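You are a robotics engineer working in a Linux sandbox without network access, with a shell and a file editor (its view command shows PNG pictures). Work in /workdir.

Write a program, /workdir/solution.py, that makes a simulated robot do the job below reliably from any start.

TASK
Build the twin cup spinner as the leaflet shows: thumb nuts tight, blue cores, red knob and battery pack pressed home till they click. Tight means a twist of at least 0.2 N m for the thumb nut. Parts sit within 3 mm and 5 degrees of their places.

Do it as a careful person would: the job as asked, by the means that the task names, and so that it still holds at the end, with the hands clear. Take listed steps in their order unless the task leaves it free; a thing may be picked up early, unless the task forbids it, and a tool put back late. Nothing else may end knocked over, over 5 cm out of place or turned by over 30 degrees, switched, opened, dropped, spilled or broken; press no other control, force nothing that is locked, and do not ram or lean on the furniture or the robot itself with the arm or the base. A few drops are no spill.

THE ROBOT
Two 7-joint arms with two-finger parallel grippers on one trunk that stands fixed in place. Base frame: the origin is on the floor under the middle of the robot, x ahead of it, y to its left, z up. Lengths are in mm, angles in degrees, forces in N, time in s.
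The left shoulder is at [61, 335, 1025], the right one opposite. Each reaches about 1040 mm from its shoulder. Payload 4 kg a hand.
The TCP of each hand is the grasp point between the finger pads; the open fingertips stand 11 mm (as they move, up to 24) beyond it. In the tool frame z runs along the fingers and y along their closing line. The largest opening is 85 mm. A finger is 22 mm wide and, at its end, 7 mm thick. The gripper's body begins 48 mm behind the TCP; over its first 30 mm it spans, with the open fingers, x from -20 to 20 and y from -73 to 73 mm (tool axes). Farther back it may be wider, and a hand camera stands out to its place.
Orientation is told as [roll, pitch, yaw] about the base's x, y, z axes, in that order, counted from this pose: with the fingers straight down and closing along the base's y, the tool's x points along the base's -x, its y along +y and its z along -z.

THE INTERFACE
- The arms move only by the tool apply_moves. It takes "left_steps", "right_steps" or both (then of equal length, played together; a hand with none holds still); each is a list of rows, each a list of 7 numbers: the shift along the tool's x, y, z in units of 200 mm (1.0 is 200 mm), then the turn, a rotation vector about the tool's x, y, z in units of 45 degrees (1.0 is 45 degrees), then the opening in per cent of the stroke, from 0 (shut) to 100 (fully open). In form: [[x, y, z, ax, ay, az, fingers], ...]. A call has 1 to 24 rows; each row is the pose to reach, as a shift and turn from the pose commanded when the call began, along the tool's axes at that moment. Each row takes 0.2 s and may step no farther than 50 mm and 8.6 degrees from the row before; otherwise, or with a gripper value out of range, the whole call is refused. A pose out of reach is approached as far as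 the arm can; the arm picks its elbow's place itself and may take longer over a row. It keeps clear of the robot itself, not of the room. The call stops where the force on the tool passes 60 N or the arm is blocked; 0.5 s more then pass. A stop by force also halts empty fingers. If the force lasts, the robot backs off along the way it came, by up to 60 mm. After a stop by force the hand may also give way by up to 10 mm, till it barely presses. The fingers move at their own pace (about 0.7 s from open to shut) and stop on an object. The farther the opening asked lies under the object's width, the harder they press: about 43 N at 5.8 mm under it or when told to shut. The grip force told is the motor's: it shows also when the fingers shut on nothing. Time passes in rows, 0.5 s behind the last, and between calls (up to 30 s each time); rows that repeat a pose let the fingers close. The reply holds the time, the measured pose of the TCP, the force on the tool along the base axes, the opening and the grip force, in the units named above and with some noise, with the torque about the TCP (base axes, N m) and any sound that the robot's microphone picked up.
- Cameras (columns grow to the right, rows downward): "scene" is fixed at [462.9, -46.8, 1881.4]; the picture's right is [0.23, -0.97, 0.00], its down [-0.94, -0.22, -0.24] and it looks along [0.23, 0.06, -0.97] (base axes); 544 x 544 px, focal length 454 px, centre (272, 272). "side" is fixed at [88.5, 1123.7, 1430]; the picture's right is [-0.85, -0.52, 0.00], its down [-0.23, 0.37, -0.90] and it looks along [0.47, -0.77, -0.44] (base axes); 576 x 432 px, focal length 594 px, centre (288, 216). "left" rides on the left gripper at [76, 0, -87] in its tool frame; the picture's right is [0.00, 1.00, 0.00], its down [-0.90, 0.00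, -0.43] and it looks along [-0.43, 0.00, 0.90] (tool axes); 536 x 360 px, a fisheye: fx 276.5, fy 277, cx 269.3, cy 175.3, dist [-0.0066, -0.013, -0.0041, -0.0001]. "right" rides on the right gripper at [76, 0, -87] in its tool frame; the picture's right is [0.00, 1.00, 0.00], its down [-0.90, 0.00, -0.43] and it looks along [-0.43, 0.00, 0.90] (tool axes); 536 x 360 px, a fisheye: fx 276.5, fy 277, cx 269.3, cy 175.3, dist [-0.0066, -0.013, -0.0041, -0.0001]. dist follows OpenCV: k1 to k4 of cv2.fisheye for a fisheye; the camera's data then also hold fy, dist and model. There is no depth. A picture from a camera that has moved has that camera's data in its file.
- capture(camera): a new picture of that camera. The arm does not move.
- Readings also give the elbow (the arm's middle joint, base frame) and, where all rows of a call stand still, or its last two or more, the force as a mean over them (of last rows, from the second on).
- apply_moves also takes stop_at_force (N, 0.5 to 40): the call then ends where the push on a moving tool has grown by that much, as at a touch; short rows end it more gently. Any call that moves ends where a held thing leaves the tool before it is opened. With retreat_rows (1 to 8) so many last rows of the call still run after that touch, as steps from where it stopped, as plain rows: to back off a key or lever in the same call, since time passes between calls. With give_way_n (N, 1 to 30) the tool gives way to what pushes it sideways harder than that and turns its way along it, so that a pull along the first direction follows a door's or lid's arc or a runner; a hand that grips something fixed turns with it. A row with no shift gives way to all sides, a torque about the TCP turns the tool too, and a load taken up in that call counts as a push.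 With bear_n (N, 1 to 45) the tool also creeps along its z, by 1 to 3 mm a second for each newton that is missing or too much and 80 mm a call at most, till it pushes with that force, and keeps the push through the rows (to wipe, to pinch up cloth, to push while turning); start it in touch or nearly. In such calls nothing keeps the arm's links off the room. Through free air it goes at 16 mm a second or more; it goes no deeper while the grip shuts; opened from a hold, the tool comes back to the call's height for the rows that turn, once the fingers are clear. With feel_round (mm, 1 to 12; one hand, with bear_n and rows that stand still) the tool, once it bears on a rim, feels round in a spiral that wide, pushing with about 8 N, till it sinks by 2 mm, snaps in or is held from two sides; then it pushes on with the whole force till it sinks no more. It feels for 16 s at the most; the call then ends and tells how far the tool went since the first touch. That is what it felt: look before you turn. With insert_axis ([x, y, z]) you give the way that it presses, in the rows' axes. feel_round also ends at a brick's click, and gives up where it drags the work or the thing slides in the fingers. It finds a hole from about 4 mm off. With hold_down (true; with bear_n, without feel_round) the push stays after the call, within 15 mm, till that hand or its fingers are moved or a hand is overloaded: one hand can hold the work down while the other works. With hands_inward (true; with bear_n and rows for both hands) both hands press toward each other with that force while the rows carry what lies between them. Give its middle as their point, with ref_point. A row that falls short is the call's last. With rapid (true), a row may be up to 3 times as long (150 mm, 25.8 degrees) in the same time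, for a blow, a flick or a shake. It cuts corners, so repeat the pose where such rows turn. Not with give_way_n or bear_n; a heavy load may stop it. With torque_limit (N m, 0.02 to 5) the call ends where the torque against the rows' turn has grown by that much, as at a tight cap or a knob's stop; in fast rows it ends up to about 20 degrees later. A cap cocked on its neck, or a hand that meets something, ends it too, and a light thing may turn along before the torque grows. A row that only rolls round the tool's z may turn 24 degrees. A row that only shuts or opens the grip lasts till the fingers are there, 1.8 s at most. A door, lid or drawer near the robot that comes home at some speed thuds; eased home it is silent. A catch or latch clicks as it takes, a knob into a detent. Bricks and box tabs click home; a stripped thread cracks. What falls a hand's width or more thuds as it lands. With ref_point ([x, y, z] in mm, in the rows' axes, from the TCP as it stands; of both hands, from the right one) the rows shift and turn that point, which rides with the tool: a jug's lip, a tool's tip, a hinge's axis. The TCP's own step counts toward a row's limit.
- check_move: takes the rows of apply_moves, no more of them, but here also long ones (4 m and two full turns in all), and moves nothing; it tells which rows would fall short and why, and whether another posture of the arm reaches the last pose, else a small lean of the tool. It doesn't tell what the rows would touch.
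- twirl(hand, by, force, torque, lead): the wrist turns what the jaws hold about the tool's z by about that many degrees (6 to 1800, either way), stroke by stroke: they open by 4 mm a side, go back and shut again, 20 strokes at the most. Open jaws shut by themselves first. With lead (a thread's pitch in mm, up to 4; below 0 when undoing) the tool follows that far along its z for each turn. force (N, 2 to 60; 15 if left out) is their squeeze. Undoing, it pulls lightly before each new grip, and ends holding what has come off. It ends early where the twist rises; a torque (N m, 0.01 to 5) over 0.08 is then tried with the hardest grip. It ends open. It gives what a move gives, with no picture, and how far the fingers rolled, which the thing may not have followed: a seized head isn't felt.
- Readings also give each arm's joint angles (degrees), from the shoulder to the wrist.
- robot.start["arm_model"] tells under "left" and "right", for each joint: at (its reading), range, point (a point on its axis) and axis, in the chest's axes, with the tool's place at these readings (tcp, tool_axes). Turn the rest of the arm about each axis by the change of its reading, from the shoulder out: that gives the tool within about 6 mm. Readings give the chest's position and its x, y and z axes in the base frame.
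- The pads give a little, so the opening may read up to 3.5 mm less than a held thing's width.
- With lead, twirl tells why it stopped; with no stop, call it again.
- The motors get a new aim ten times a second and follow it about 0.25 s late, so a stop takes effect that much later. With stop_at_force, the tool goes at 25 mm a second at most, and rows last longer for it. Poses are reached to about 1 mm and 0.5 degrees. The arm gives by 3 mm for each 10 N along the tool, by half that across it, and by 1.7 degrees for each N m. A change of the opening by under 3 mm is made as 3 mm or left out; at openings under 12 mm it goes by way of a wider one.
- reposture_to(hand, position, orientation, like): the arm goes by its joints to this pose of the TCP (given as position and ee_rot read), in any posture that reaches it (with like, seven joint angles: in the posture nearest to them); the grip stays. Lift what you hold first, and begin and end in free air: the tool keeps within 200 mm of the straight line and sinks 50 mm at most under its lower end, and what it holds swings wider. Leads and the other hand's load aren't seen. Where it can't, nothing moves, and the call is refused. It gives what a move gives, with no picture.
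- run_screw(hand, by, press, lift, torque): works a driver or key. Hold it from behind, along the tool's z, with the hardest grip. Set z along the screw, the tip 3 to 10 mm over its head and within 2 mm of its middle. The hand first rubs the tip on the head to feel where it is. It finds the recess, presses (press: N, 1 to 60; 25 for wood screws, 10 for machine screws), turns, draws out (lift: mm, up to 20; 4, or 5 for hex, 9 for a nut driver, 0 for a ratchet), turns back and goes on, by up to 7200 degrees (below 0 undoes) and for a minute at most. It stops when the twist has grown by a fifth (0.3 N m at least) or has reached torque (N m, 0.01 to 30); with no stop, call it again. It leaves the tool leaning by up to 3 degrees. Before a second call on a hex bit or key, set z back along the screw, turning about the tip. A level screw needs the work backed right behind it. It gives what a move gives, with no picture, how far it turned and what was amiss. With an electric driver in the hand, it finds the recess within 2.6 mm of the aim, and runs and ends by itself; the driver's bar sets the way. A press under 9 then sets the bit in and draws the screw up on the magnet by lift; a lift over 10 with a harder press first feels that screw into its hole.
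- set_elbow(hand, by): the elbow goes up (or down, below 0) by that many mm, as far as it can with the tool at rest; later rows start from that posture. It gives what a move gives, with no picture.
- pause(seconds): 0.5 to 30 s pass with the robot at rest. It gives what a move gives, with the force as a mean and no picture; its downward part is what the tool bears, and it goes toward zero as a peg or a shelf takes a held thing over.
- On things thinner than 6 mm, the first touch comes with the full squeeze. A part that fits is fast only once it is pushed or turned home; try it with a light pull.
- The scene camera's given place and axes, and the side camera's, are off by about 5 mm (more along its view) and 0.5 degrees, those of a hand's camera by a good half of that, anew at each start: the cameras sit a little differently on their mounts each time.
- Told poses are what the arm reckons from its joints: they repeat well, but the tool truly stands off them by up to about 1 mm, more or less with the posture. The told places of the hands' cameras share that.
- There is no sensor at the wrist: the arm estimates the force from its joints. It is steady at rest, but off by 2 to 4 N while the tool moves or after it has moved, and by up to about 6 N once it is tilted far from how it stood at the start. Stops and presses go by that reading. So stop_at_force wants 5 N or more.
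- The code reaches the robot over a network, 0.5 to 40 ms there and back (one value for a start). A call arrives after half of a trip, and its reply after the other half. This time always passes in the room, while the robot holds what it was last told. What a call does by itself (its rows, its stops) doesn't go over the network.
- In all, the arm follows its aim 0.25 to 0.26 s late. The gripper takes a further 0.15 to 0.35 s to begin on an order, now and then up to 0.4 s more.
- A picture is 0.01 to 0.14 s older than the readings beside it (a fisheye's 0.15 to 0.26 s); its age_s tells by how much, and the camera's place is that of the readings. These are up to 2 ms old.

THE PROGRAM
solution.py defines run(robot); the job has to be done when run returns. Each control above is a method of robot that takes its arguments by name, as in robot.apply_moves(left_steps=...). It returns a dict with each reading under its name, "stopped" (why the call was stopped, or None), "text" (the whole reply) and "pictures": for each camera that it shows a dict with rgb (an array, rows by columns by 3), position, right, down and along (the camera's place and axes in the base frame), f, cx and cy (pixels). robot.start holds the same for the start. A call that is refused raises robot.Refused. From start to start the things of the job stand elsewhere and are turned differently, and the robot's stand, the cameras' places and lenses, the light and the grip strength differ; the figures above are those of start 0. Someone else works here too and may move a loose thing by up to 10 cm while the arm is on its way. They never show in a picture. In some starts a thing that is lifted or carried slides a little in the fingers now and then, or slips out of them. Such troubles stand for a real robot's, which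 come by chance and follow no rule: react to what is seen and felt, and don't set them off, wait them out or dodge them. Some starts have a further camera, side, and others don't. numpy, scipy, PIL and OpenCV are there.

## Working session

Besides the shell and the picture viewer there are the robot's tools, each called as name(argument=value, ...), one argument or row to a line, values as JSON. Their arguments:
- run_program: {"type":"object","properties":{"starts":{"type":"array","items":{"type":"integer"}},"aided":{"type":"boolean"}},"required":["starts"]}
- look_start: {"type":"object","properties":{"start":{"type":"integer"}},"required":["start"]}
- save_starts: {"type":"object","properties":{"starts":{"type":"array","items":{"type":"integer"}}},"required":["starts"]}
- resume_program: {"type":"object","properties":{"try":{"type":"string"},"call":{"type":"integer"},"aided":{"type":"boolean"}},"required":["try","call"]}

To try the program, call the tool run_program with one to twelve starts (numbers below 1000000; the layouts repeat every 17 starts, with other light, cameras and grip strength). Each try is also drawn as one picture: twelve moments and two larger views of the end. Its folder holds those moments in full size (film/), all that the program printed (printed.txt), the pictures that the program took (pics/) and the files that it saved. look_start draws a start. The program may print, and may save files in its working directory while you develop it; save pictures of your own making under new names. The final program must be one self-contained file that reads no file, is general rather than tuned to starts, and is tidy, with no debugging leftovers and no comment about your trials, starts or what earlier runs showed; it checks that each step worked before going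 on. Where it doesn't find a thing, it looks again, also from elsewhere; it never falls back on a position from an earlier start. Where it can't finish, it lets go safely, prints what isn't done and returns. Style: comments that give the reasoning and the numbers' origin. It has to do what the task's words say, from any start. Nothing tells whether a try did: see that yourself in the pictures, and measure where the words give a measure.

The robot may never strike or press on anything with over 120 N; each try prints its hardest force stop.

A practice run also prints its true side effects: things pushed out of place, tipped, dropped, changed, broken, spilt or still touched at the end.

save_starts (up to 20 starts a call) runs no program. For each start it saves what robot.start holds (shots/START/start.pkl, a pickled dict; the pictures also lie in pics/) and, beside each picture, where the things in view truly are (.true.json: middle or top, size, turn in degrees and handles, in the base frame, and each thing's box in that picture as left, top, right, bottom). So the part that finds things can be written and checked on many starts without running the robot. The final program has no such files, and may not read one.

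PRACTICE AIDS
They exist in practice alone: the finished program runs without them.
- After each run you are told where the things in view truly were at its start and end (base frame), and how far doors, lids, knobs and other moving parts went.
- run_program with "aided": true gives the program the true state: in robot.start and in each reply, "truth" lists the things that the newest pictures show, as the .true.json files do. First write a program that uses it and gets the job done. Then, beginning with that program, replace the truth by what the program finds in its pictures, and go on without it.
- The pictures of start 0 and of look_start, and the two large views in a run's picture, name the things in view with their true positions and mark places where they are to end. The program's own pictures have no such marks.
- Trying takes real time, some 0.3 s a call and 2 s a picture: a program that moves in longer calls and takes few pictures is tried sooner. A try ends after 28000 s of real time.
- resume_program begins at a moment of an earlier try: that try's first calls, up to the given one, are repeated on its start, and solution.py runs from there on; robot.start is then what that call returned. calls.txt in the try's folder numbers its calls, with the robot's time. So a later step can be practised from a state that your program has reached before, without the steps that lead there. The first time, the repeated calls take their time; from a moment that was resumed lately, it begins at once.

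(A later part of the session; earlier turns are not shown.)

```bash
cd /workdir && sed -n 98,151p src/b_shapes.py; cat src/d_finding.py
```

```text
SHAPES = make_shapes()
# The trays' cradles, in the axes of the part that each holds.
CRADLES = {
    "core": blocks(([-18, -31, -43.4], [-10, 31, -16]), ([-50, -31, -43.4], [-42, 31, -16])),
    "gear": blocks(([-4, -34, -47.6], [14, 34, -16])),
    "arbor": blocks(([26, -13, -23.3], [34, 13, -1]), ([-89, -13, -23.3], [-81, 13, -1])),
    "bar": blocks(([-19, -54, -10], [19, -46, 0]), ([-19, 46, -10], [19, 54, 0])),
}
ROUND = {"arbor": 0, "gear": 0, "core": 0, "nut": 2, "knob": 2, "stud": 2}  # the axis that each is round about
TWOFOLD = ("pan", "block", "bar", "battery", "guard", "tray")  # the same after half a turn about z
WIDEST = 85.1


def tip_reach(opening):
    """How far the fingertips stand beyond the TCP: they swing on 57.5 mm links, and stand at 11 mm when open."""
    return np.sqrt(57.5 ** 2 - (opening / 2 - 5.7) ** 2) - 33.0


@functools.lru_cache(maxsize=None)
def hand_shape(opening, whole=False):
    """The gripper in the tool's axes at an opening in whole mm; whole adds the cameras and the wrist."""
    s, tip, half, shut = Shape(), tip_reach(opening), opening / 2 + 0.15, 1 - opening / WIDEST
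    knuckle = [62.1 - 6.6 * shut ** 2, -87.6 + 23.8 * shut]  # where the outer link meets its crank
    for side in (-1, 1):
        s.box([-11, side * half, tip - 38], [11, side * (half + 6.8), tip - (0 if whole else 3)], False)
        if not whole:
            s.box([-8.5, side * half, tip - 4], [8.5, side * (half + 6.8), tip], False)
        s.box([-8, side * (half + 6), tip - 38], [8, side * (half + 14), tip - 11], False)
        s.box([-19.5, side * (half + 1), tip - 62], [19.5, side * (half + 15), tip - 41], False)
        s.box([-14, side * half, tip - 62], [14, side * (half + 32), tip - 43], False)
        s.box([-19.5, side * min(half, 8), -80], [19.5, side * (half + 12), tip - 55], False)
        for y, z in np.linspace([half + 25.7, tip - 51], knuckle, 4)[1:]:
            s.box([-14, side * 20, z - 8], [14, side * (y + 7), z + 10], False)
    s.box([-30, -38, -150], [30, 38, -62], False)
    if whole:
        s.box([30, -17, -128], [102, 17, -78], False)
        s.box([30, -48, -165], [82, 48, -130], False)
        s.box([-57, -24, -114], [-30, 24, -68], False)
        s.rod(2, [0, 0, -355], 270, 47, False)
    return s


def pad_edges(opening):
    """The edges of the finger pads that the hand's own camera sees."""
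    s, tip, half = Shape(0.8), tip_reach(opening), opening / 2 + 0.15
    s.box([0, 0, -61], [1, 1, -60], False)
    for side in (-1, 1):
        s.line([-11, side * half, tip - 6], [-11, side * half, tip - 33])
        s.line([-6, side * half, tip], [6, side * half, tip])
        s.line([8.4, side * (half + 1.5), tip], [8.4, side * (half + 6), tip])
        s.line([11, side * (half + 6.5), tip - 4], [11, side * (half + 6.5), tip - 10])
        s.line([11, side * (half + 1.5), tip - 37.5], [11, side * (half + 6), tip - 37.5])
    return s


# ---------------------------------------------------------------- finding parts

WORK_DEPTH = 910.0  # Beyond this x no hand gets down to the table; the leaflet stands there.
CHANCE = np.random.default_rng(0)
UPRIGHT, ON_BACK, ON_FRONT, ON_LEFT, ON_RIGHT, UPSIDE_DOWN = (
    turn(v) for v in (0 * X, -90 * Y, 90 * Y, -90 * X, 90 * X, 180 * X))


class Look:
    """What tells a kind of part: its colours, the ways it can lie (the usual one first), how high the tray's
    cradles hold it, a mark that shows which way round it is, and the turns that leave its outline much the same."""

    def __init__(self, colours, count, rests, cradle=0.0, mark=None, flips=()):
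        self.colours, self.count, self.rests, self.cradle, self.mark = colours.split(), count, rests, cradle, mark
        self.flips = [pose(pivot, turn(vector)) @ pose(np.negative(pivot)) for pivot, vector in flips]


# Large parts of clear colour come first: once found, they explain pixels that could pass for the others.
LOOKS = {
    "core": Look("blue", 2, [UPRIGHT, ON_BACK, ON_FRONT], 15.5, flips=[((-30, 0, 0), 180 * Z)]),
    "pan": Look("pink", 2, [UPRIGHT, UPSIDE_DOWN, ON_BACK, ON_LEFT]),
    "guard": Look("purple", 1, [UPRIGHT, ON_BACK]),
    "block": Look("teal", 2, [UPRIGHT, ON_BACK]),
    "motor": Look("teal", 1, [UPRIGHT, ON_FRONT, ON_LEFT, ON_RIGHT], 0, ("gold", blocks(([-54, -15, 37], [-43, 15, 67]))),
                  [((0, 0, 0), angle * Z) for angle in (90, 180, 270)]),
    "arbor": Look("white", 2, [UPRIGHT], 11.5, ("gold", blocks(([79, -11, -11], [87, 11, 11]))), [((0, 0, 0), 180 * Z)]),
    "gear": Look("gold", 2, [UPRIGHT, ON_BACK, ON_FRONT], 16.2, flips=[((5, 0, 0), 180 * Z)]),
    "bar": Look("black", 2, [UPRIGHT, ON_BACK], 10.0),
    "battery": Look("black grey orange", 1, [UPRIGHT, ON_BACK, ON_LEFT, UPSIDE_DOWN], 0,
                    ("orange", blocks(([15, -24, 30], [16.5, 24, 40]), ([-16.5, -24, 30], [-15, 24, 40]))),
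                    [((0, 0, 19.8), vector) for vector in (180 * X, 90 * Y, -90 * Y)]),
    "knob": Look("red", 1, [UPRIGHT, ON_BACK], flips=[((0, 0, 7.6), 180 * X)]),
    "nut": Look("gold", 4, [UPRIGHT, ON_BACK, UPSIDE_DOWN], flips=[((0, 0, 9), 180 * X)]),
}


class Rays:
    """Sample rays through the pixels of a colour (worth more than 0) and through those around them (less)."""

    def __init__(self, kind, views, known, near, reach, count=900):
        look, rows = LOOKS[kind], []
        front = next(body.place[0] for body in known if body.kind == "table")
        # Parts lie on or near the trays, which are 260 mm wide.
        sides = [body.place[1] + reach for body in known if body.kind == "tray" for reach in (-260, 260)]
        solid = [body for body in known if body.kind in LOOKS or body.kind in ("plate", "base")]
        for view in views:
            own = view.coloured(*look.colours)
            mark = view.coloured(look.mark[0]) if look.mark else np.zeros_like(own)
            # The pixels of another part may lie in front of this one, so they count less than bare ground.
            bare = view.coloured("table", "wood")
            close = cv2.dilate(own.astype(np.uint8), np.ones((19, 19))) > 0
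            step = 1 if kind in ("nut", "knob") else 2
            row, column = np.array(np.nonzero(close[::step, ::step])) * step
            pixels = np.stack([column, row], 1)
            ends = view.on_level(pixels, TABLE_TOP - 10)
            rays = unit(ends - view.place)
            keep = view.inside(pixels) & (rays[:, 2] < -0.45) & (ends[:, 0] < WORK_DEPTH + 60)
            keep &= (view.on_level(pixels, TABLE_TOP)[:, 0] > front) & (ends[:, 1] > min(sides)) & (ends[:, 1] < max(sides))
            keep &= np.linalg.norm(np.cross(rays, near - view.place), axis=1) < reach
            keep[keep] = ~view.covered(ends[keep], solid, 1.5)
            keep[keep] = ~view.covered(ends[keep], [view.hand], 2.5)
            worth = np.where(own, 1.0, np.where(bare, -1.0, -0.4))[row, column]
            rows.append(np.column_stack([np.tile(view.place, (len(ends), 1)), ends, worth, mark[row, column]])[keep])
        rows = np.vstack(rows)
        marks = rows[rows[:, 7] > 0]
        self.marks = marks[CHANCE.permutation(len(marks))[:80]]
        self.mark_worth = 3.0 * len(marks) / max(len(self.marks), 1)
        # Rays of the colour itself are the rarer ones and tell more, so up to half of the sample goes to them.
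        parts = [part.copy() for part in (rows[rows[:, 6] > 0], rows[rows[:, 6] <= 0])]
        for part in parts:
            part[:, 6] *= max(len(part) / (count // 2), 1)
        self.rows = np.vstack([part[CHANCE.permutation(len(part))[:count // 2]] for part in parts])
        self.kind = kind

    def score(self, axes, places, stride=1):
        def hits(shape, rows, grow=0.0):
            eyes, ends = (np.matmul(rows[None, :, k:k + 3] - places[:, None], axes).reshape(-1, 3) for k in (0, 3))
            return shape.hides(eyes, ends, grow).reshape(len(places), -1)

        # The colour has to end where the part does: what spills over its outline belongs to something larger.
        rows = self.rows[::stride]
        inner, own = hits(SHAPES[self.kind], rows), rows[:, 6] > 0
        spill = hits(SHAPES[self.kind], rows[own], 6.0) & ~inner[:, own]
        total = (inner @ rows[:, 6] - 0.5 * spill @ rows[own, 6]) * stride
        if len(self.marks):
            total += hits(LOOKS[self.kind].mark[1], self.marks).sum(1) * self.mark_worth
        return total


def guesses(rays, near, reach, rests, loose, perches):
    """The poses that cover most of a part's colour, best first, by random trials and their refinement.

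    A part that is not loose stands level; a loose one may also lean on something. It lies on the table,
    on a tray, in a cradle, or at one of the heights in perches.
    """
    kind = rays.kind
    model = Body(kind, SHAPES[kind], np.eye(4))
    seeds = rays.rows[rays.rows[:, 6] > 0]
    if len(seeds) < 20:
        return []
    count, lines, brood = 500 + 300 * len(rests), 8, 16
    rest = np.array(rests)[CHANCE.integers(len(rests), size=count)]
    axes = turn(np.outer(CHANCE.uniform(0, 360, count), Z)) @ rest
    floors = [0.0, TRAY_THICKNESS, TRAY_THICKNESS + LOOKS[kind].cradle] + list(perches)
    heights = TABLE_TOP + CHANCE.choice(floors, count) + np.abs(rest[:, 2]) @ (model.high - model.middle)
    seeds = seeds[CHANCE.integers(len(seeds), size=count)]
    centres = seeds[:, :3] + (seeds[:, 3:6] - seeds[:, :3]) * ((heights - seeds[:, 2]) / (seeds[:, 5] - seeds[:, 2]))[:, None]

    def rated(axes, centres, stride=1):
        far = (np.linalg.norm((centres - near)[:, :2], axis=1) > reach) | (centres[:, 0] > WORK_DEPTH)
        return rays.score(axes, centres - axes @ model.middle, stride) - 1e6 * far

    # No spot gets more than half of the lines of search, lest one patch of colour take them all.
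    scores, best = rated(axes, centres, 3), []
    for n in np.argsort(-scores):
        if len(best) < lines and sum(length(centres[n] - centres[k]) < 1.5 * model.radius for k in best) < lines // 2:
            best.append(n)
    best = (best * lines)[:lines]
    axes, centres = axes[best], centres[best]
    for size in np.geomspace(0.3 * model.radius + 2, 0.7, 12):
        wobble = CHANCE.normal(size=(lines, brood, 6)) * size * CHANCE.choice([0.15, 1], (lines, brood, 6))
        wobble[:, 0] = 0
        wobble *= [1, 1, 0.3, 0.7 * loose, 0.7 * loose, 1]
        new_axes = turn(np.degrees(wobble[..., 3:].reshape(-1, 3)) / model.radius) @ np.repeat(axes, brood, 0)
        new_centres = (centres[:, None] + wobble[..., :3]).reshape(-1, 3)
        scores = rated(new_axes, new_centres)
        best = scores.reshape(lines, brood).argmax(1) + brood * np.arange(lines)
        axes, centres, scores = new_axes[best], new_centres[best], scores[best]
    return [(scores[n], model.at(pose(centres[n] - axes[n] @ model.middle, axes[n])))
            for n in np.argsort(-scores) if scores[n] > 0]


def edge_hits(body, views, others):
    return np.concatenate([Outline(view, body, others, 1.5).hits() for view in views])


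def joint_support(bodies, views, others):
    """How well the views bear bodies out: the share of their visible edges that they show."""
    hits = np.concatenate([edge_hits(body, views, others) for body in bodies])
    return hits.sum() / (len(hits) + 8)


def support(body, views, others):
    return joint_support([body], views, others)


def colour_share(view, part, others):
    """How much of what the view should show of a part, its rim aside, is of the part's colour."""
    pixels = np.mgrid[:view.size[0]:3, :view.size[1]:3].reshape(2, -1).T
    pixels = pixels[view.inside(pixels)]
    points = view.place + view.rays(pixels) * length(part.centre - view.place)
    keep = view.covered(2 * points - view.place, [part], -1.5)
    keep[keep] = ~view.covered(points[keep], [view.hand] + [body for body in others if body is not part])
    return view.coloured(*LOOKS[part.kind].colours)[pixels[keep, 1], pixels[keep, 0]].sum() / (keep.sum() + 1)


def shows(view, part, others):
    """Whether a close view bears a part out: by its edges or, where teeth or shade spoil those, by its colour too."""
    proof = support(part, [view], others)
    return proof > 0.48 or proof > 0.28 and colour_share(view, part, others) > 0.6


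def right_way_up(battery, view):
    """The battery's pose, turned over if its stripe clearly shows at the other end; its edges fit either way."""
    colour, stripe = LOOKS["battery"].mark
    ends = view.place + 1000 * view.rays(np.argwhere(view.coloured(colour))[:, ::-1])
    frames = battery.frame, battery.frame @ LOOKS["battery"].flips[0]
    here, there = (view.covered(ends, [Body("stripe", stripe, frame)]).sum() for frame in frames)
    return frames[1] if there > 3 * here + 30 else frames[0]


def evidence(body, views, others, par=0.45):
    """Ranks poses of one part: an edge that shows counts for a pose, one that fails to counts against it."""
    return (edge_hits(body, views, others) - par).sum()


def refine(bodies, views, others, sigma, spans=(), reaches=(3, 2, 1.5)):
    """Fits bodies that move as one to the views, first by a search over each of the spans.

    Shifts and turns are about the first body's centre, in level axes with x along its longest side.
    """
    first = bodies[0]
    frame = pose(first.centre, yaw=bearing(first.frame[:3, (first.high - first.low).argmax()]))
    freedom = Freedom(sigma, bodies, [frame] * len(bodies))
    pairs = [(view, body) for view in views for body in bodies]
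    for span in spans:
        search(pairs, freedom, span, others + bodies)
    fit(pairs, [freedom], others + bodies, reaches)


def levelled(body):
    """The body with its steepest axis set upright."""
    axes = body.frame[:3, :3]
    axis = np.abs(axes[2]).argmax()
    up = axes[:, axis] * np.sign(axes[2, axis])
    level = turn(unit(np.cross(up, Z)) * angle_between(up, Z)) @ axes
    return body.at(pose(body.centre - level @ body.middle, level))


def ground(points, known):
    """The height of the table, tray or plate under each point."""
    height = np.full(len(points), TABLE_TOP)
    for body in known:
        if body.kind in ("tray", "plate"):
            local = carry(inverse(body.frame), points)
            height[(np.abs(local[:, :2]) < body.high[:2]).all(1)] = body.place[2]
    return height


def lowered(body, known):
    """The body moved up or down till it just touches the ground."""
    skin = body.skin
    return body.at(shifted(body.frame, Z * (ground(skin, known) - skin[:, 2]).max()))


def ways_to_lie(body, known):
    """The poses near the body's in which it can be at rest: level, on its cradle, or leaning on a board's edge."""
    level = lowered(levelled(body), known)
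    ways = [level]
    if LOOKS[body.kind].cradle:
        ways.append(level.at(shifted(level.frame, Z * LOOKS[body.kind].cradle)))
    for board in (b for b in known if b.kind in ("tray", "plate")):
        local = carry(inverse(board.frame), body.centre)[:2]
        beyond = np.abs(local) - board.high[:2]
        if -3 < beyond.max() < body.radius:
            outward = board.frame[:3, beyond.argmax()] * np.sign(local[beyond.argmax()])
            for angle in (8, 16, 28, 42):
                axes = turn(np.cross(Z, outward) * angle) @ level.frame[:3, :3]
                ways.append(lowered(body.at(pose(body.centre - axes @ body.middle, axes)), known))
    return ways


def slid(body, views, known):
    """A long part moved along itself to where most of its cross edges show; its long edges fit anywhere."""
    axis, shifts = body.frame[:3, (body.high - body.low).argmax()], spread(-70, 70, 0.7)
    score = np.zeros(len(shifts))
    for view in views:
        outline = Outline(view, body, known, 1)
        if len(outline.points):
            slope = view.slope(outline.world(), outline.normals)
            cross = np.abs(unit(slope) @ axis) > 0.4
            pixels = view.project(outline.world()[cross, None] + shifts[:, None] * axis)
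            step = 0.7 * outline.normals[cross, None]
            if cross.any():
                one, other = view.read(view.channels, pixels + step), view.read(view.channels, pixels - step)
                change = np.linalg.norm(one - other, axis=2) / (25 + (one + other)[..., 0] / 2)
                score += (change / (change + 0.15) * view.inside(pixels)).sum(0)
    return body.at(shifted(body.frame, axis * shifts[score.argmax()]))


def settle(body, views, known):
    """A loose part fitted in the best of the ways that it can lie, or freely if none of them will do."""
    slide = [5 + body.radius / 10, 0, 0, 0, 0, 0]
    options = []
    for way in ways_to_lie(body, known):
        lean = 0 if np.abs(way.frame[2, :3]).max() > 0.9999 else 4
        refine([way], views, known, [8, 8, 0.3, lean, lean, 5], [[6, 6, 0, 0, 0, min(200 / body.radius, 4)], slide])
        if body.kind in ("arbor", "bar"):
            way = slid(way, views, known)
            refine([way], views, known, [2, 2, 0.3, lean, lean, 1])
        # A fit with more freedom always matches a little better, so it has to win by a margin.
        options.append((evidence(way, views, known, 0.48 if lean else 0.45), way))
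    best = max(options, key=lambda pair: pair[0])
    if support(best[1], views, known) < 0.6:
        free = body.at(body.frame)
        refine([free], views, known, [5, 5, 4, 8, 8, 5], [slide], (4, 3, 2, 1.5))
        best = max(best, (evidence(free, views, known, 0.6), free), key=lambda pair: pair[0])
    return best[1]


def find(kind, views, known, near=(700, 0, TABLE_TOP), reach=700, anyhow=False):
    """The likeliest part of a kind that the known bodies don't account for; None if the views show none."""
    look, near = LOOKS[kind], np.array(near, float)
    rests = look.rests if anyhow or kind == "battery" else [UPRIGHT]
    loose = anyhow or kind in ("nut", "knob", "battery", "motor", "pan")
    perches = PLATE_THICKNESS + np.array([0, 20, 45, 70]) if anyhow else ()  # It may have fallen on the work.
    decoys = []
    for attempt in range(4):
        rays = Rays(kind, views, known + decoys, near, reach + length(np.ptp(SHAPES[kind].corners, axis=0)) / 2)
        options, found, tried = guesses(rays, near, reach, rests, loose, perches), [], []
        for score, guess in options:
            if len(tried) < 3 and score > 0.4 * options[0][0] and not any(alike(guess, other) for other in tried):
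                best_views = facing(views, guess, known)
                body = settle(guess, best_views, known)
                tried += [guess]
                if not any(alike(body, other) for _, other in found):
                    for way in [body] + [settle(body.at(body.frame @ flip), best_views, known) for flip in look.flips]:
                        # True parts show over 0.6 of their edges, and mere patches of their colour under 0.45.
                        if support(way, best_views, known) > 0.5:
                            colour = max(rays.score(way.frame[None, :3, :3], way.place[None])[0], 0)
                            likely = 1 if way.frame[2, 2] > -0.3 else 0.8  # Few parts lie upside down.
                            found.append((evidence(way, best_views, known) * colour * likely, way))
        if found or not tried:
            return max(found, key=lambda pair: pair[0])[1] if found else None
        # The first miss may be bad luck in the trials; after that, what was tried is set aside.
        decoys += tried if attempt else []
    return None


def facing(views, body, others=(), most=3):
    """The few views that show a body best: near, not at the picture's rim, and not hidden."""
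    points = body.skin[::len(body.shape.skin) // 30 + 1]
    solid = [other for other in others if other is not body and other.kind in LOOKS]

    def worth(view):
        toward = body.centre - view.place
        seen = view.inside(view.project(points))
        seen[seen] = ~view.covered(points[seen], solid + [view.hand])
        return seen.mean() / length(toward) * np.clip(unit(toward) @ view.frame[:3, 2] - 0.4, 0.0, 0.5)

    worths = np.array([worth(view) for view in views])
    return [views[n] for n in np.argsort(-worths)[:most] if worths[n] >= 0.3 * worths.max()]


def alike(body, other):
    """Whether two poses of a kind fill about the same space in the same way."""
    apart = turn_vector(inverse(body.frame) @ other.frame)
    if body.kind in ROUND:
        apart = angle_between(body.frame[:3, ROUND[body.kind]], other.frame[:3, ROUND[body.kind]])
    elif body.kind in TWOFOLD:
        apart = min(length(apart), length(turn_vector(inverse(body.frame) @ other.frame @ pose(yaw=180))))
    return length(apart) < 12 and length(body.centre - other.centre) < 8


def find_table(views):
    """The table as a body, its origin on the front edge: there the top's colour gives way to the floor's."""
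    xs = spread(400, 580, 2)
    grid = np.stack(np.meshgrid(xs, spread(-500, 500, 10), [TABLE_TOP]), -1)[:, :, 0]
    votes = np.zeros(len(xs))
    for view in views:
        pixels = view.project(grid)
        seen = view.inside(pixels) & ~view.covered(grid.reshape(-1, 3), [view.hand], 3).reshape(grid.shape[:2])
        light = view.read(view.channels, pixels)[..., 0] * view.read(np.float32(view.coloured("table")), pixels)
        votes[3:-3] += ((light[:, 6:] - light[:, :-6]) * (seen[:, 6:] & seen[:, :-6])).sum(0)
    return Body("table", blocks(([0, -900, -40], [700, 900, 0])), pose([xs[votes.argmax()], 0, TABLE_TOP]))


def find_boards(kind, count, views, table):
    """Plates or trays: in a plan of the table, the rectangles that are most of their colour inside and least outside."""
    colour, top = ("white", PLATE_THICKNESS) if kind == "plate" else ("wood", TRAY_THICKNESS)
    cell, steps = 4.0, np.arange(-190, 191)
    grid = np.stack(np.meshgrid(700 + cell * steps, cell * steps, [TABLE_TOP + top]), -1)[:, :, 0]
    within = (grid[..., 0] > table.place[0]) & (grid[..., 0] < WORK_DEPTH + 40) & (np.abs(grid[..., 1]) < 650)
    votes, looks = np.zeros((2, *within.shape), np.float32)
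    for view in views:
        pixels = view.project(grid)
        seen = within & view.inside(pixels) & (unit(grid - view.place)[..., 2] < -0.6)
        seen[seen] = ~view.covered(grid[seen], [view.hand], 3)
        other = view.coloured("table", "wood" if kind == "plate" else "table")
        votes += seen * view.read(np.float32(view.coloured(colour)) - other, pixels)
        looks += seen
    plan, boards = votes / (looks + np.float32(0.5)), []
    size = np.rint(SHAPES[kind].corners.max(0)[:2] / cell).astype(int) * 2 + 1
    for _ in range(count):
        options = []
        for yaw in np.arange(-90, 90, 1.5):
            warp = cv2.getRotationMatrix2D((190, 190), yaw, 1)
            turned = cv2.warpAffine(plan, warp, plan.shape)
            inner, outer = (cv2.boxFilter(turned, -1, tuple(size + rim), normalize=False) for rim in (0, 8))
            _, score, _, spot = cv2.minMaxLoc(2 * inner - outer)
            options.append((score, yaw, *(cv2.invertAffineTransform(warp) @ [*spot, 1] - 190) * cell))
        _, yaw, x, y = max(options)
        boards.append(Body(kind, SHAPES[kind], pose([700 + x, y, TABLE_TOP + top], yaw=yaw)))
        plan[(np.abs(carry(inverse(boards[-1].frame), grid)[..., :2]) < boards[-1].high[:2]).all(-1)] = -0.5
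        refine(boards[-1:], views, [], [5, 5, 0, 0, 0, 2], [[5, 5, 0, 0, 0, 1.5]])
    return boards


def find_work(work, views, table):
    """Moves the plate and all on it to where the views show them.

    The plate's outline fits either way round; what stands on it tells which.
    """
    plate, options = find_boards("plate", 1, views, table)[0], []
    for frame in (plate.frame, plate.frame @ pose(yaw=180), work[0].frame):
        trial = [body.at(frame @ inverse(work[0].frame) @ body.frame) for body in work]
        near = facing(views, trial[0], most=6)
        refine(trial, near, [], [5, 5, 0, 0, 0, 3], [[4, 4, 0, 0, 0, 1.5]])
        options.append((joint_support(trial[1:], near, trial), trial))
    proof, best = max(options, key=lambda pair: pair[0])
    if proof < 0.4:
        raise Trouble("the base is not to be seen")
    for body, moved in zip(work, best):
        body.frame = moved.frame


def find_clutter(views, known):
    """Points of the table that hold something else than parts of the job, or that no view shows to be bare."""
    grid = np.stack(np.meshgrid(spread(480, 960, 8), spread(-640, 640, 8), [TABLE_TOP + 1]), -1).reshape(-1, 3)
    grid = grid[ground(grid, known) == TABLE_TOP]
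    solid = [body for body in known if body.kind not in ("table", "wall")]
    bare, looks = np.zeros((2, len(grid)))
    for view in views:
        pixels = view.project(grid)
        seen = view.inside(pixels) & (unit(grid - view.place)[:, 2] < -0.5)
        seen[seen] = ~view.covered(grid[seen], solid + [view.hand], 2)
        bare += seen * view.read(np.float32(view.coloured("table")), pixels[None])[0]
        looks += seen
    # Deep shadow along a board's edge is no clutter.
    edge = np.any([ground(grid + 14 * way, known) > TABLE_TOP for way in (X, -X, Y, -Y)], axis=0)
    return grid[(bare < 0.4 * looks + 0.1) & ~edge]


def seat_on_pads(views):
    """A first fit of a hand camera's place on its mount, by where the open pads show."""
    mount = Freedom([2.5, 2.5, 2.5, 0.3, 0.3, 0.3], views, [view.frame for view in views])
    pairs = [(view, Body("fingers", pad_edges(WIDEST), view.hand.frame)) for view in views]
    search(pairs, mount, [7, 7, 6, 0, 0, 0], [])
    fit(pairs, [mount], [])


def calibrate(cameras, groups, known):
    """Fits each hand camera's seat on its mount, with the hand's own pads and groups of bodies on the table.

    The pads fix the camera's place in the tool, and the things seen from several places fix its axes.
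    """
    pairs, freedoms = [], []
    for views in cameras:
        mount = Freedom([2.5, 2.5, 2.5, 0.3, 0.3, 0.3], views, [view.frame for view in views])
        errors = [inverse(view.told) @ view.frame for view in views]
        mount.total = np.concatenate([errors[0][:3, 3], turn_vector(errors[0])])
        freedoms.append(mount)
        for view in views:
            # The arm's own error moves hand and camera together, differently in each posture.
            pads = Body("fingers", pad_edges(WIDEST), view.hand.frame)
            freedoms.append(Freedom([0.6, 0.6, 0.6, 0.1, 0.1, 0.12], [view, pads], [pads.frame] * 2))
            pairs += [(view, body) for body in [pads] + sum(groups, [])]
    for group in groups:
        freedoms.append(Freedom([5, 5, 0, 0, 0, 3], group, [pose(group[0].centre)] * len(group)))
    fit(pairs, freedoms, known, (5, 4, 3, 2, 2, 1.5))
    mounts = [pose(f.total[:3], turn(f.total[3:])) for f in freedoms if f.sigma[0] == 2.5]
    return mounts
```

```bash
cd /workdir && cat src/e_arms.py src/f_grips.py
```

```text
# ---------------------------------------------------------------- the arms

UPPER_ARM, FOREARM, HAND = 420.8, 314.4, 309.0  # from robot.start["arm_model"]
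LONGEST_REACH = 718.0  # Shoulder to wrist; the stretched arm measures 735, but follows badly near that.
FINGERS_DOWN = np.diag([1.0, -1.0, -1.0])  # with the camera on the far side, where the wrist's roll is centred
FAST, BRISK = 45.0, 14.0  # mm a row: above everything, and down among the parts
TURN_PER_ROW = 7.8


def tool_axes(roll, lean=(0, 0, 0)):
    """The tool's axes with its camera at the bearing roll, then leant by a level turn vector."""
    return turn(lean) @ turn(Z * roll) @ FINGERS_DOWN


def lean_and_roll(frame):
    lean = unit(np.cross(-Z, frame[:3, 2])) * angle_between(-Z, frame[:3, 2])
    return lean, bearing(turn(-lean) @ frame[:3, 0])


def backed(frames, by):
    """Tool poses drawn back along their fingers."""
    return frames @ pose(-by * Z)


def bridged(poses):
    """The poses with more between them wherever a step is too long for a row."""
    out = poses[:1]
    for start, end in zip(poses, poses[1:]):
        step = inverse(start) @ end
        count = int(max(length(step[:3, 3]) / (FAST + 1), length(turn_vector(step)) / (TURN_PER_ROW + 0.2))) + 1
        out += [start @ pose(step[:3, 3] * t, turn(turn_vector(step) * t)) for t in np.arange(1, count + 1) / count]
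    return out


class Arm:
    """One arm: its readings, its reach, its camera and what it holds."""

    def __init__(self, robot, name):
        self.robot, self.name = robot, name
        self.side = 1 if name == "left" else -1
        self.shoulder = np.add(robot.start["chest position"], [61, 335 * self.side, 0.3])
        self.perch = pose([440, 400 * self.side, 1175], FINGERS_DOWN)  # where it waits
        self.wall = 560.0  # how far to its side a wall may stand; the survey tells better
        self.mount, self.cast = np.eye(4), np.zeros(2)
        self.opening = WIDEST
        self.load = self.load_pose = None  # the held part, and its pose in the tool as last seen
        self.taken_at = self.taken_width = self.taken_pose = None  # the tool's pose, its opening and that pose, as taken
        self.heard_click = False
        self.read(robot.start)

    def read(self, reply):
        axes = Rotation.from_euler("xyz", reply[self.name + "_ee_rot"], degrees=True).as_matrix()
        self.frame = pose(reply[self.name + "_position"], axes @ np.diag([-1.0, 1.0, -1.0]))
        self.width = float(np.clip(reply[self.name + "_gripper_width"], 0, WIDEST))
        self.elbow_room = self.wall - self.side * reply[self.name + "_elbow"][1] - 50  # The arm is 100 mm thick.
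        self.heard_click |= any(sound in str(reply.get("heard")) for sound in ("snap", "click"))
        if self.load:
            self.load.frame = self.frame @ self.load_pose
        return reply

    @property
    def place(self):
        return self.frame[:3, 3]

    def note_load(self, frame, lasting=True):
        self.load.frame, self.load_pose = frame, inverse(self.frame) @ frame
        if lasting:
            self.taken_pose = self.load_pose

    def hand(self, whole=False):
        return Body("hand", hand_shape(round(self.width), whole), self.frame)

    def posture(self, frames):
        """For tool poses, with the elbow up: the wrist's distance from the shoulder, its bend and its roll."""
        x, z = frames[..., :3, 0], frames[..., :3, 2]
        span = frames[..., :3, 3] - HAND * z - self.shoulder
        far, along = np.linalg.norm(span, axis=-1, keepdims=True), unit(span)
        cosine = np.clip((far ** 2 + FOREARM ** 2 - UPPER_ARM ** 2) / (2 * far * FOREARM), -1, 1)
        forearm = along * cosine - unit(Z - along * along[..., 2:]) * np.sqrt(1 - cosine ** 2)
        hinge = unit(np.cross(forearm, z))
        bend = np.degrees(np.arccos(np.clip((forearm * z).sum(-1), -1, 1)))
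        return far[..., 0], bend, np.degrees(np.arctan2((x * hinge).sum(-1), (x * np.cross(z, hinge)).sum(-1)))

    def effort(self, frames, slack=0.0):
        """How awkward tool poses are, about 1 for each thing that is. Out of the joints' ranges it is infinite."""
        far, bend, roll = self.posture(frames)
        lean = np.degrees(np.arccos(np.clip(-frames[..., 2, 2], -1, 1)))
        fine = (far < LONGEST_REACH + slack) & (far > 330) & (bend > 18) & (bend < 110) & (np.abs(roll) < 150)
        # This far across, the hand still passes 50 mm clear of the other one on its perch.
        fine &= backed(frames, HAND)[..., 1, 3] * self.side > -200
        cost = (lean / 30) ** 2 + (roll / 140) ** 4 + (np.maximum(far - 695, 0) / 25) ** 2
        return np.where(fine & (lean < 52), cost + (np.maximum(35 - bend, 0) / 12) ** 2, np.inf)

    def way(self, *stops, pace=FAST):
        """Rows from here through the stops. The wrist rolls the way round that keeps it off its end stops."""
        poses, start = [], self.frame
        for stop in stops:
            ends = []
            for frame in (start, stop):
                lean, roll = lean_and_roll(frame)
                centred = bearing(frame[:3, 3] - HAND * frame[:3, 2] - self.shoulder) + self.posture(frame)[2]
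                ends.append(np.concatenate([frame[:3, 3], lean, [centred + wrapped(roll - centred)]]))
            change = ends[1] - ends[0]
            count = int(max(length(change[:3]) / pace, length(change[3:]) / TURN_PER_ROW)) + 1
            # The arm cuts corners unless it is given a row's time to catch up.
            poses += poses[-1:] + [pose(at[:3], tool_axes(at[6], at[3:6]))
                                   for at in np.linspace(ends[0], ends[1], count + 1)[1:]]
            start = stop
        return bridged([self.frame] + poses)[1:]

    def miss(self, frame):
        """How far the tool is from a pose; 1 stands for 4 mm or 2.5 degrees."""
        step = inverse(self.frame) @ frame
        return max(length(step[:3, 3]) / 4, length(turn_vector(step)) / 2.5)

    def within_reach(self, frame):
        """The tool pose, drawn level toward the shoulder as far as the wrist needs."""
        span = frame[:3, 3] - HAND * frame[:3, 2] - self.shoulder
        most = np.sqrt((LONGEST_REACH + 7) ** 2 - span[2] ** 2)
        return shifted(frame, -unit(span * [1, 1, 0]) * max(length(span[:2]) - most, 0))

    def safe_rows(self, poses):
        """How many of the poses can follow in one call before the elbow might reach the wall.

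        The arm lets its elbow drift sideways as the tool moves: by up to half of the wrist's way and a millimetre
        a degree, and faster when the wrist is nearly straight. An elbow that has come near the wall is raised first.
        """
        if self.elbow_room < 100:
            self.read(self.robot.set_elbow(hand=self.name, by=150))
        frames = np.array([self.frame] + poses)
        ways = np.linalg.norm(np.diff(backed(frames, HAND)[:, :3, 3], axis=0), axis=1)
        turns = [length(turn_vector(inverse(start) @ end)) for start, end in zip(frames, frames[1:])]
        drift = np.cumsum((0.45 * ways + turns) * np.maximum(45 / (self.posture(frames[1:])[1] + 1), 1))
        return max(int((drift < self.elbow_room).sum()), 2)

    def rows(self, poses):
        steps = [inverse(self.frame) @ frame for frame in poses]
        share = float(np.clip(100 * self.opening / WIDEST, 0, 100))
        return [[*(step[:3, 3] / 200).tolist(), *(turn_vector(step) / 45).tolist(), share] for step in steps]

    def move(self, *stops, pace=FAST, rest=0):
        poses = self.way(*stops, pace=pace)
        drive({self: poses + poses[-1:] * rest})

    def feel(self, poses, force):
        """Moves through the poses till the push has grown by the force; tells whether it has."""
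        return any(play({self: poses[first:first + 24]}, stop_at_force=force) for first in range(0, len(poses), 24))

    def grip(self, opening):
        self.opening = opening
        play({self: [self.frame]})

    def look(self):
        return View(self.robot.capture(camera=self.name)["pictures"][self.name], self.mount, self.hand(), self.cast)


def play(ways, **options):
    """One call with a list of poses for each arm. Tells why it was stopped, if it was."""
    robot = next(iter(ways)).robot
    reply = robot.apply_moves(**{arm.name + "_steps": arm.rows(poses) for arm, poses in ways.items()}, **options)
    for arm in ways:
        arm.read(reply)
    return reply["stopped"]


def drive(ways):
    """Plays each arm's list of poses, all at once; an arm that is through first waits at its end."""
    count = max(len(poses) for poses in ways.values())
    ways = {arm: poses + poses[-1:] * (count - len(poses)) for arm, poses in ways.items()}
    while any(ways.values()):
        count = min(arm.safe_rows(poses[:24]) for arm, poses in ways.items())
        parts, ways = ({arm: poses[cut] for arm, poses in ways.items()} for cut in (slice(count), slice(count, None)))
        stopped, ends = play(parts), {arm: poses[-1:] * 2 for arm, poses in parts.items()}
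        if not stopped and 1 < max(arm.miss(poses[0]) for arm, poses in ends.items()) < 3:
            stopped = play(ends)  # An arm that shifts its elbow on the way arrives late.
        if stopped:
            raise Trouble(f"a move was stopped: {stopped}")
        if max(arm.miss(poses[0]) for arm, poses in ends.items()) > 1.2:
            raise Trouble("an arm fell short of a pose")


# ---------------------------------------------------------------- choosing a grip

# Where a part can be pinched: a point midway between the pads, the closing line (None: any line across the part's
# round axis), the width there, how far the fingertips go past the point, and a cost for being second best.
# The pinches that cost 3 serve for parts that have fallen flat.
PINCHES = {
    "pan": [((0, 0, 13), Y, 55.6, 6, 0), ((49, 0, 13), X, 2.5, 6, 2.5), ((-49, 0, 13), X, 2.5, 6, 2.5),
            ((0, 26.5, 13), unit(Y - 0.057 * Z), 2.5, 6, 2), ((0, -26.5, 13), unit(Y + 0.057 * Z), 2.5, 6, 2)],
    "block": [((0, 0, 45), X, 13.8, 9, 0), ((0, 0, 51), Y, 72.7, -0.5, 3), ((0, 0, 30.15), Z, 60.3, 5, 3)],
    "arbor": [((13.5, 0, 0), None, 15.8, 6, 0), ((-42, 0, 0), None, 15.8, 6, 0.3)],
    "bar": [((0, y, 3.85), X, 13.9, past, abs(y) / 40 + cost)
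            for past, cost in ((6, 0), (1, 3)) for y in (0, 24, -24, 48, -48)] + [((0, 0, 3.85), Z, 7.7, 2, 3)],
    "nut": [((0, 0, 9), None, 25.3, 5.5, 0)],
    "gear": [((8.5, 0, 0), None, 62.5, 6, 0), ((22.5, 0, 0), None, 25.9, 6, 0.5)],
    "core": [((-28, 0, 0), None, 55.9, 7, 0)],
    "battery": [((0, 0, 21), Y, 47.6, 6, 0), ((0, 0, 21), X, 31.8, 6, 0.2), ((0, 0, 20), Z, 39.6, 5, 1)],
    "motor": [((0, 0, 56), Y, 41.6, 8, 0), ((0, 0, 65), X, 41.6, 7, 1.5)],
    "knob": [((0, 0, 8), None, 24.6, 5, 0)],
    "guard": [((0, 0, 97.5), X, 13.4, 6, 0), ((0, 87.9, 35), Y, 15.8, 5, 3), ((0, -87.9, 35), Y, 15.8, 5, 3)],
    "stud": [((0, 0, STUD_TOP - 14), None, 5.8, 9, 0), ((0, 0, STUD_TOP - 6), None, 5.8, 5, 2)],
}
STANDOFF = 35.0  # The fingers come in along their length from this far back.


@functools.lru_cache(maxsize=None)
def grips(kind):
    """Every way to hold a kind of part: the tool's poses in the part's axes, the widths and the costs."""
    frames, widths, costs = [], [], []
    for centre, closing, width, past, cost in PINCHES[kind]:
        if closing is None:
            axis = np.eye(3)[ROUND[kind]]
            lines, step = [turn(axis * angle) @ np.roll(axis, 1) for angle in range(0, 360, 10)], 10
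        else:
            axis, lines, step = unit(np.cross(closing, np.roll(np.rint(closing), 1))), [closing, -closing], 5
        for line in lines:
            for along in turn(np.outer(range(0, 360, step), line)) @ axis:
                axes = np.stack([np.cross(line, along), line, along], 1)
                # Fingers that slant across a low part have to hold it with their lower corner, to clear the table.
                slant = kind in ("nut", "knob") and 0.6 < abs(along[2]) < 0.8
                for shallower, aside in itertools.product(*([(0, 2, 4, 6), (0, 6, -6)] if slant else [(0, 2, 4), [0]])):
                    frames.append(pose(centre, axes) @ pose([aside, 0, past - shallower - tip_reach(width)]))
                    widths.append(width)
                    costs.append(cost + 0.3 * (shallower + abs(aside)))
    return np.array(frames), np.array(widths), np.array(costs)


def twins(kind, frame):
    """The poses in which a part is the same as in this one."""
    if kind in ROUND:
        return [frame @ pose(axes=turn(np.eye(3)[ROUND[kind]] * angle)) for angle in range(0, 360, 10)]
    return [frame, frame @ pose(yaw=180)] if kind in TWOFOLD else [frame]


def lowest(body):
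    return body.corners[:, 2].min()


def highest(body):
    return body.corners[:, 2].max()


class Room:
    """Tells how much room the hand has among some bodies."""

    PLENTY = 7.0

    def __init__(self, bodies):
        self.bodies, self.memory = bodies, {}
        self.cloud = np.vstack([np.zeros((0, 3))] + [body.skin for body in bodies
                                                     if body.kind not in ("table", "wall", "tray", "plate")])

    def around(self, frame, opening):
        key = (np.rint(frame * 50).astype(int).tobytes(), round(opening))
        if key not in self.memory:
            # The hand's corners find flat faces, and the bodies' skins find edges and pins.
            hand = Body("hand", hand_shape(round(opening), True), frame)
            corners = hand.corners
            self.memory[key] = min([hand.gap(self.cloud, self.PLENTY)]
                                   + [body.gap(corners, self.PLENTY) for body in self.bodies])
        return self.memory[key]

    def opening(self, frames, width, gaps):
        """The cost for lack of room at these poses, and the opening that shares the room best with the part."""
        best = (-np.inf, 0)
        for gap in gaps:
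            opening = float(np.clip(width + 2 * gap, 13, WIDEST))
            room = min(self.around(frame, opening) for frame in frames)
            best = max(best, (min(room, gap, self.around(frames[0], width)), opening))
            if room >= gap or room < -4:
                break
        return (max(gaps[0] - best[0], 0) / 4) ** 2 + 1 / best[0] if best[0] > 0.7 else np.inf, best[1]


class Plan:
    """How a part gets to a goal: by which arm and grip, with what openings to take it and to let it go."""

    def __init__(self, cost, arm, grip, width, goal, take_opening, release_opening):
        self.cost, self.arm, self.grip, self.width, self.goal = cost, arm, grip, width, goal
        self.take_opening, self.release_opening = take_opening, release_opening


def clears_ground(frames, widths, bodies):
    """For many tool poses at once, whether the lower corner of each fingertip stays off the table and the boards."""
    x, y, z, place = np.moveaxis(frames[..., :3, :], -1, 0)
    corner = place + z * tip_reach(widths)[:, None] - 11 * x * np.sign(x[..., 2:])
    tips = np.stack([corner + side * y * widths[:, None] / 2 for side in (-1, 1)])
    return (tips[..., 2] > ground(tips.reshape(-1, 3), bodies).reshape(tips.shape[:-1]) + 0.7).all(0)


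def plan_carry(part, goals, arms, others, ceiling, lead_in=np.zeros(3), most_lean=52, camera_side=np.zeros(3)):
    """The cheapest way to take a part and set it at one of the goals; None if there is none.

    The part comes to its goal from lead_in away, with the tool leaning by most_lean at the most and,
    if it can be, with the camera toward camera_side.
    """
    frames, widths, costs = grips(part.kind)
    goals, takes = np.array(goals), part.frame @ frames
    keep = np.any([np.isfinite(arm.effort(takes)) for arm in arms], axis=0) & clears_ground(takes, widths, others)
    keep &= (goals[:, 2, :3] @ frames[:, :3, 2].T).min(0) <= -np.cos(np.radians(most_lean))
    if not keep.any():
        return None
    frames, widths, costs = frames[keep], widths[keep], costs[keep]
    takes, sets = part.frame @ frames, goals[:, None] @ frames
    rises = [pose(Z * (ceiling - lowest(part))), pose(lead_in * [1, 1, 0] + Z * (ceiling - lowest(part.at(goals[0]))))]
    totals, possible = [], (-sets[..., 2, 2] >= np.cos(np.radians(most_lean))) & clears_ground(sets, widths, others)
    for arm in arms:
        total = costs + arm.effort(takes) + 1.5 * arm.effort(sets) - sets[..., :3, 0] @ camera_side
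        total += np.abs(arm.posture(takes)[2] - arm.posture(sets)[2]) / 200
        total += np.abs(arm.posture(takes)[2] - arm.posture(arm.frame)[2]) / 300
        fine = np.isfinite(arm.effort(rises[0] @ takes, 7) + arm.effort(rises[1] @ sets, 7))
        totals.append(np.where(fine & possible, total, np.inf))
    totals, room, itself, best = np.array(totals), Room(others), Room([part]), None
    for index in np.argsort(totals, axis=None):
        arm, goal, n = np.unravel_index(index, totals.shape)
        cost = totals[arm, goal, n]
        if cost >= (best.cost if best else np.inf) or len(room.memory) > 1500:
            break
        cramped, take_opening = room.opening([takes[n], backed(takes[n], STANDOFF)], widths[n], (7, 5, 3.5, 2.5))
        if cost + cramped >= (best.cost if best else np.inf) or itself.around(takes[n], take_opening) < 0.7:
            continue
        cost += cramped
        cramped, release_opening = room.opening([sets[goal, n], shifted(sets[goal, n], lead_in)], widths[n], (4, 2.5))
        if cost + cramped < (best.cost if best else np.inf):
            best = Plan(cost + cramped, arms[arm], frames[n], widths[n], goals[goal], take_opening, release_opening)
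    return best
```

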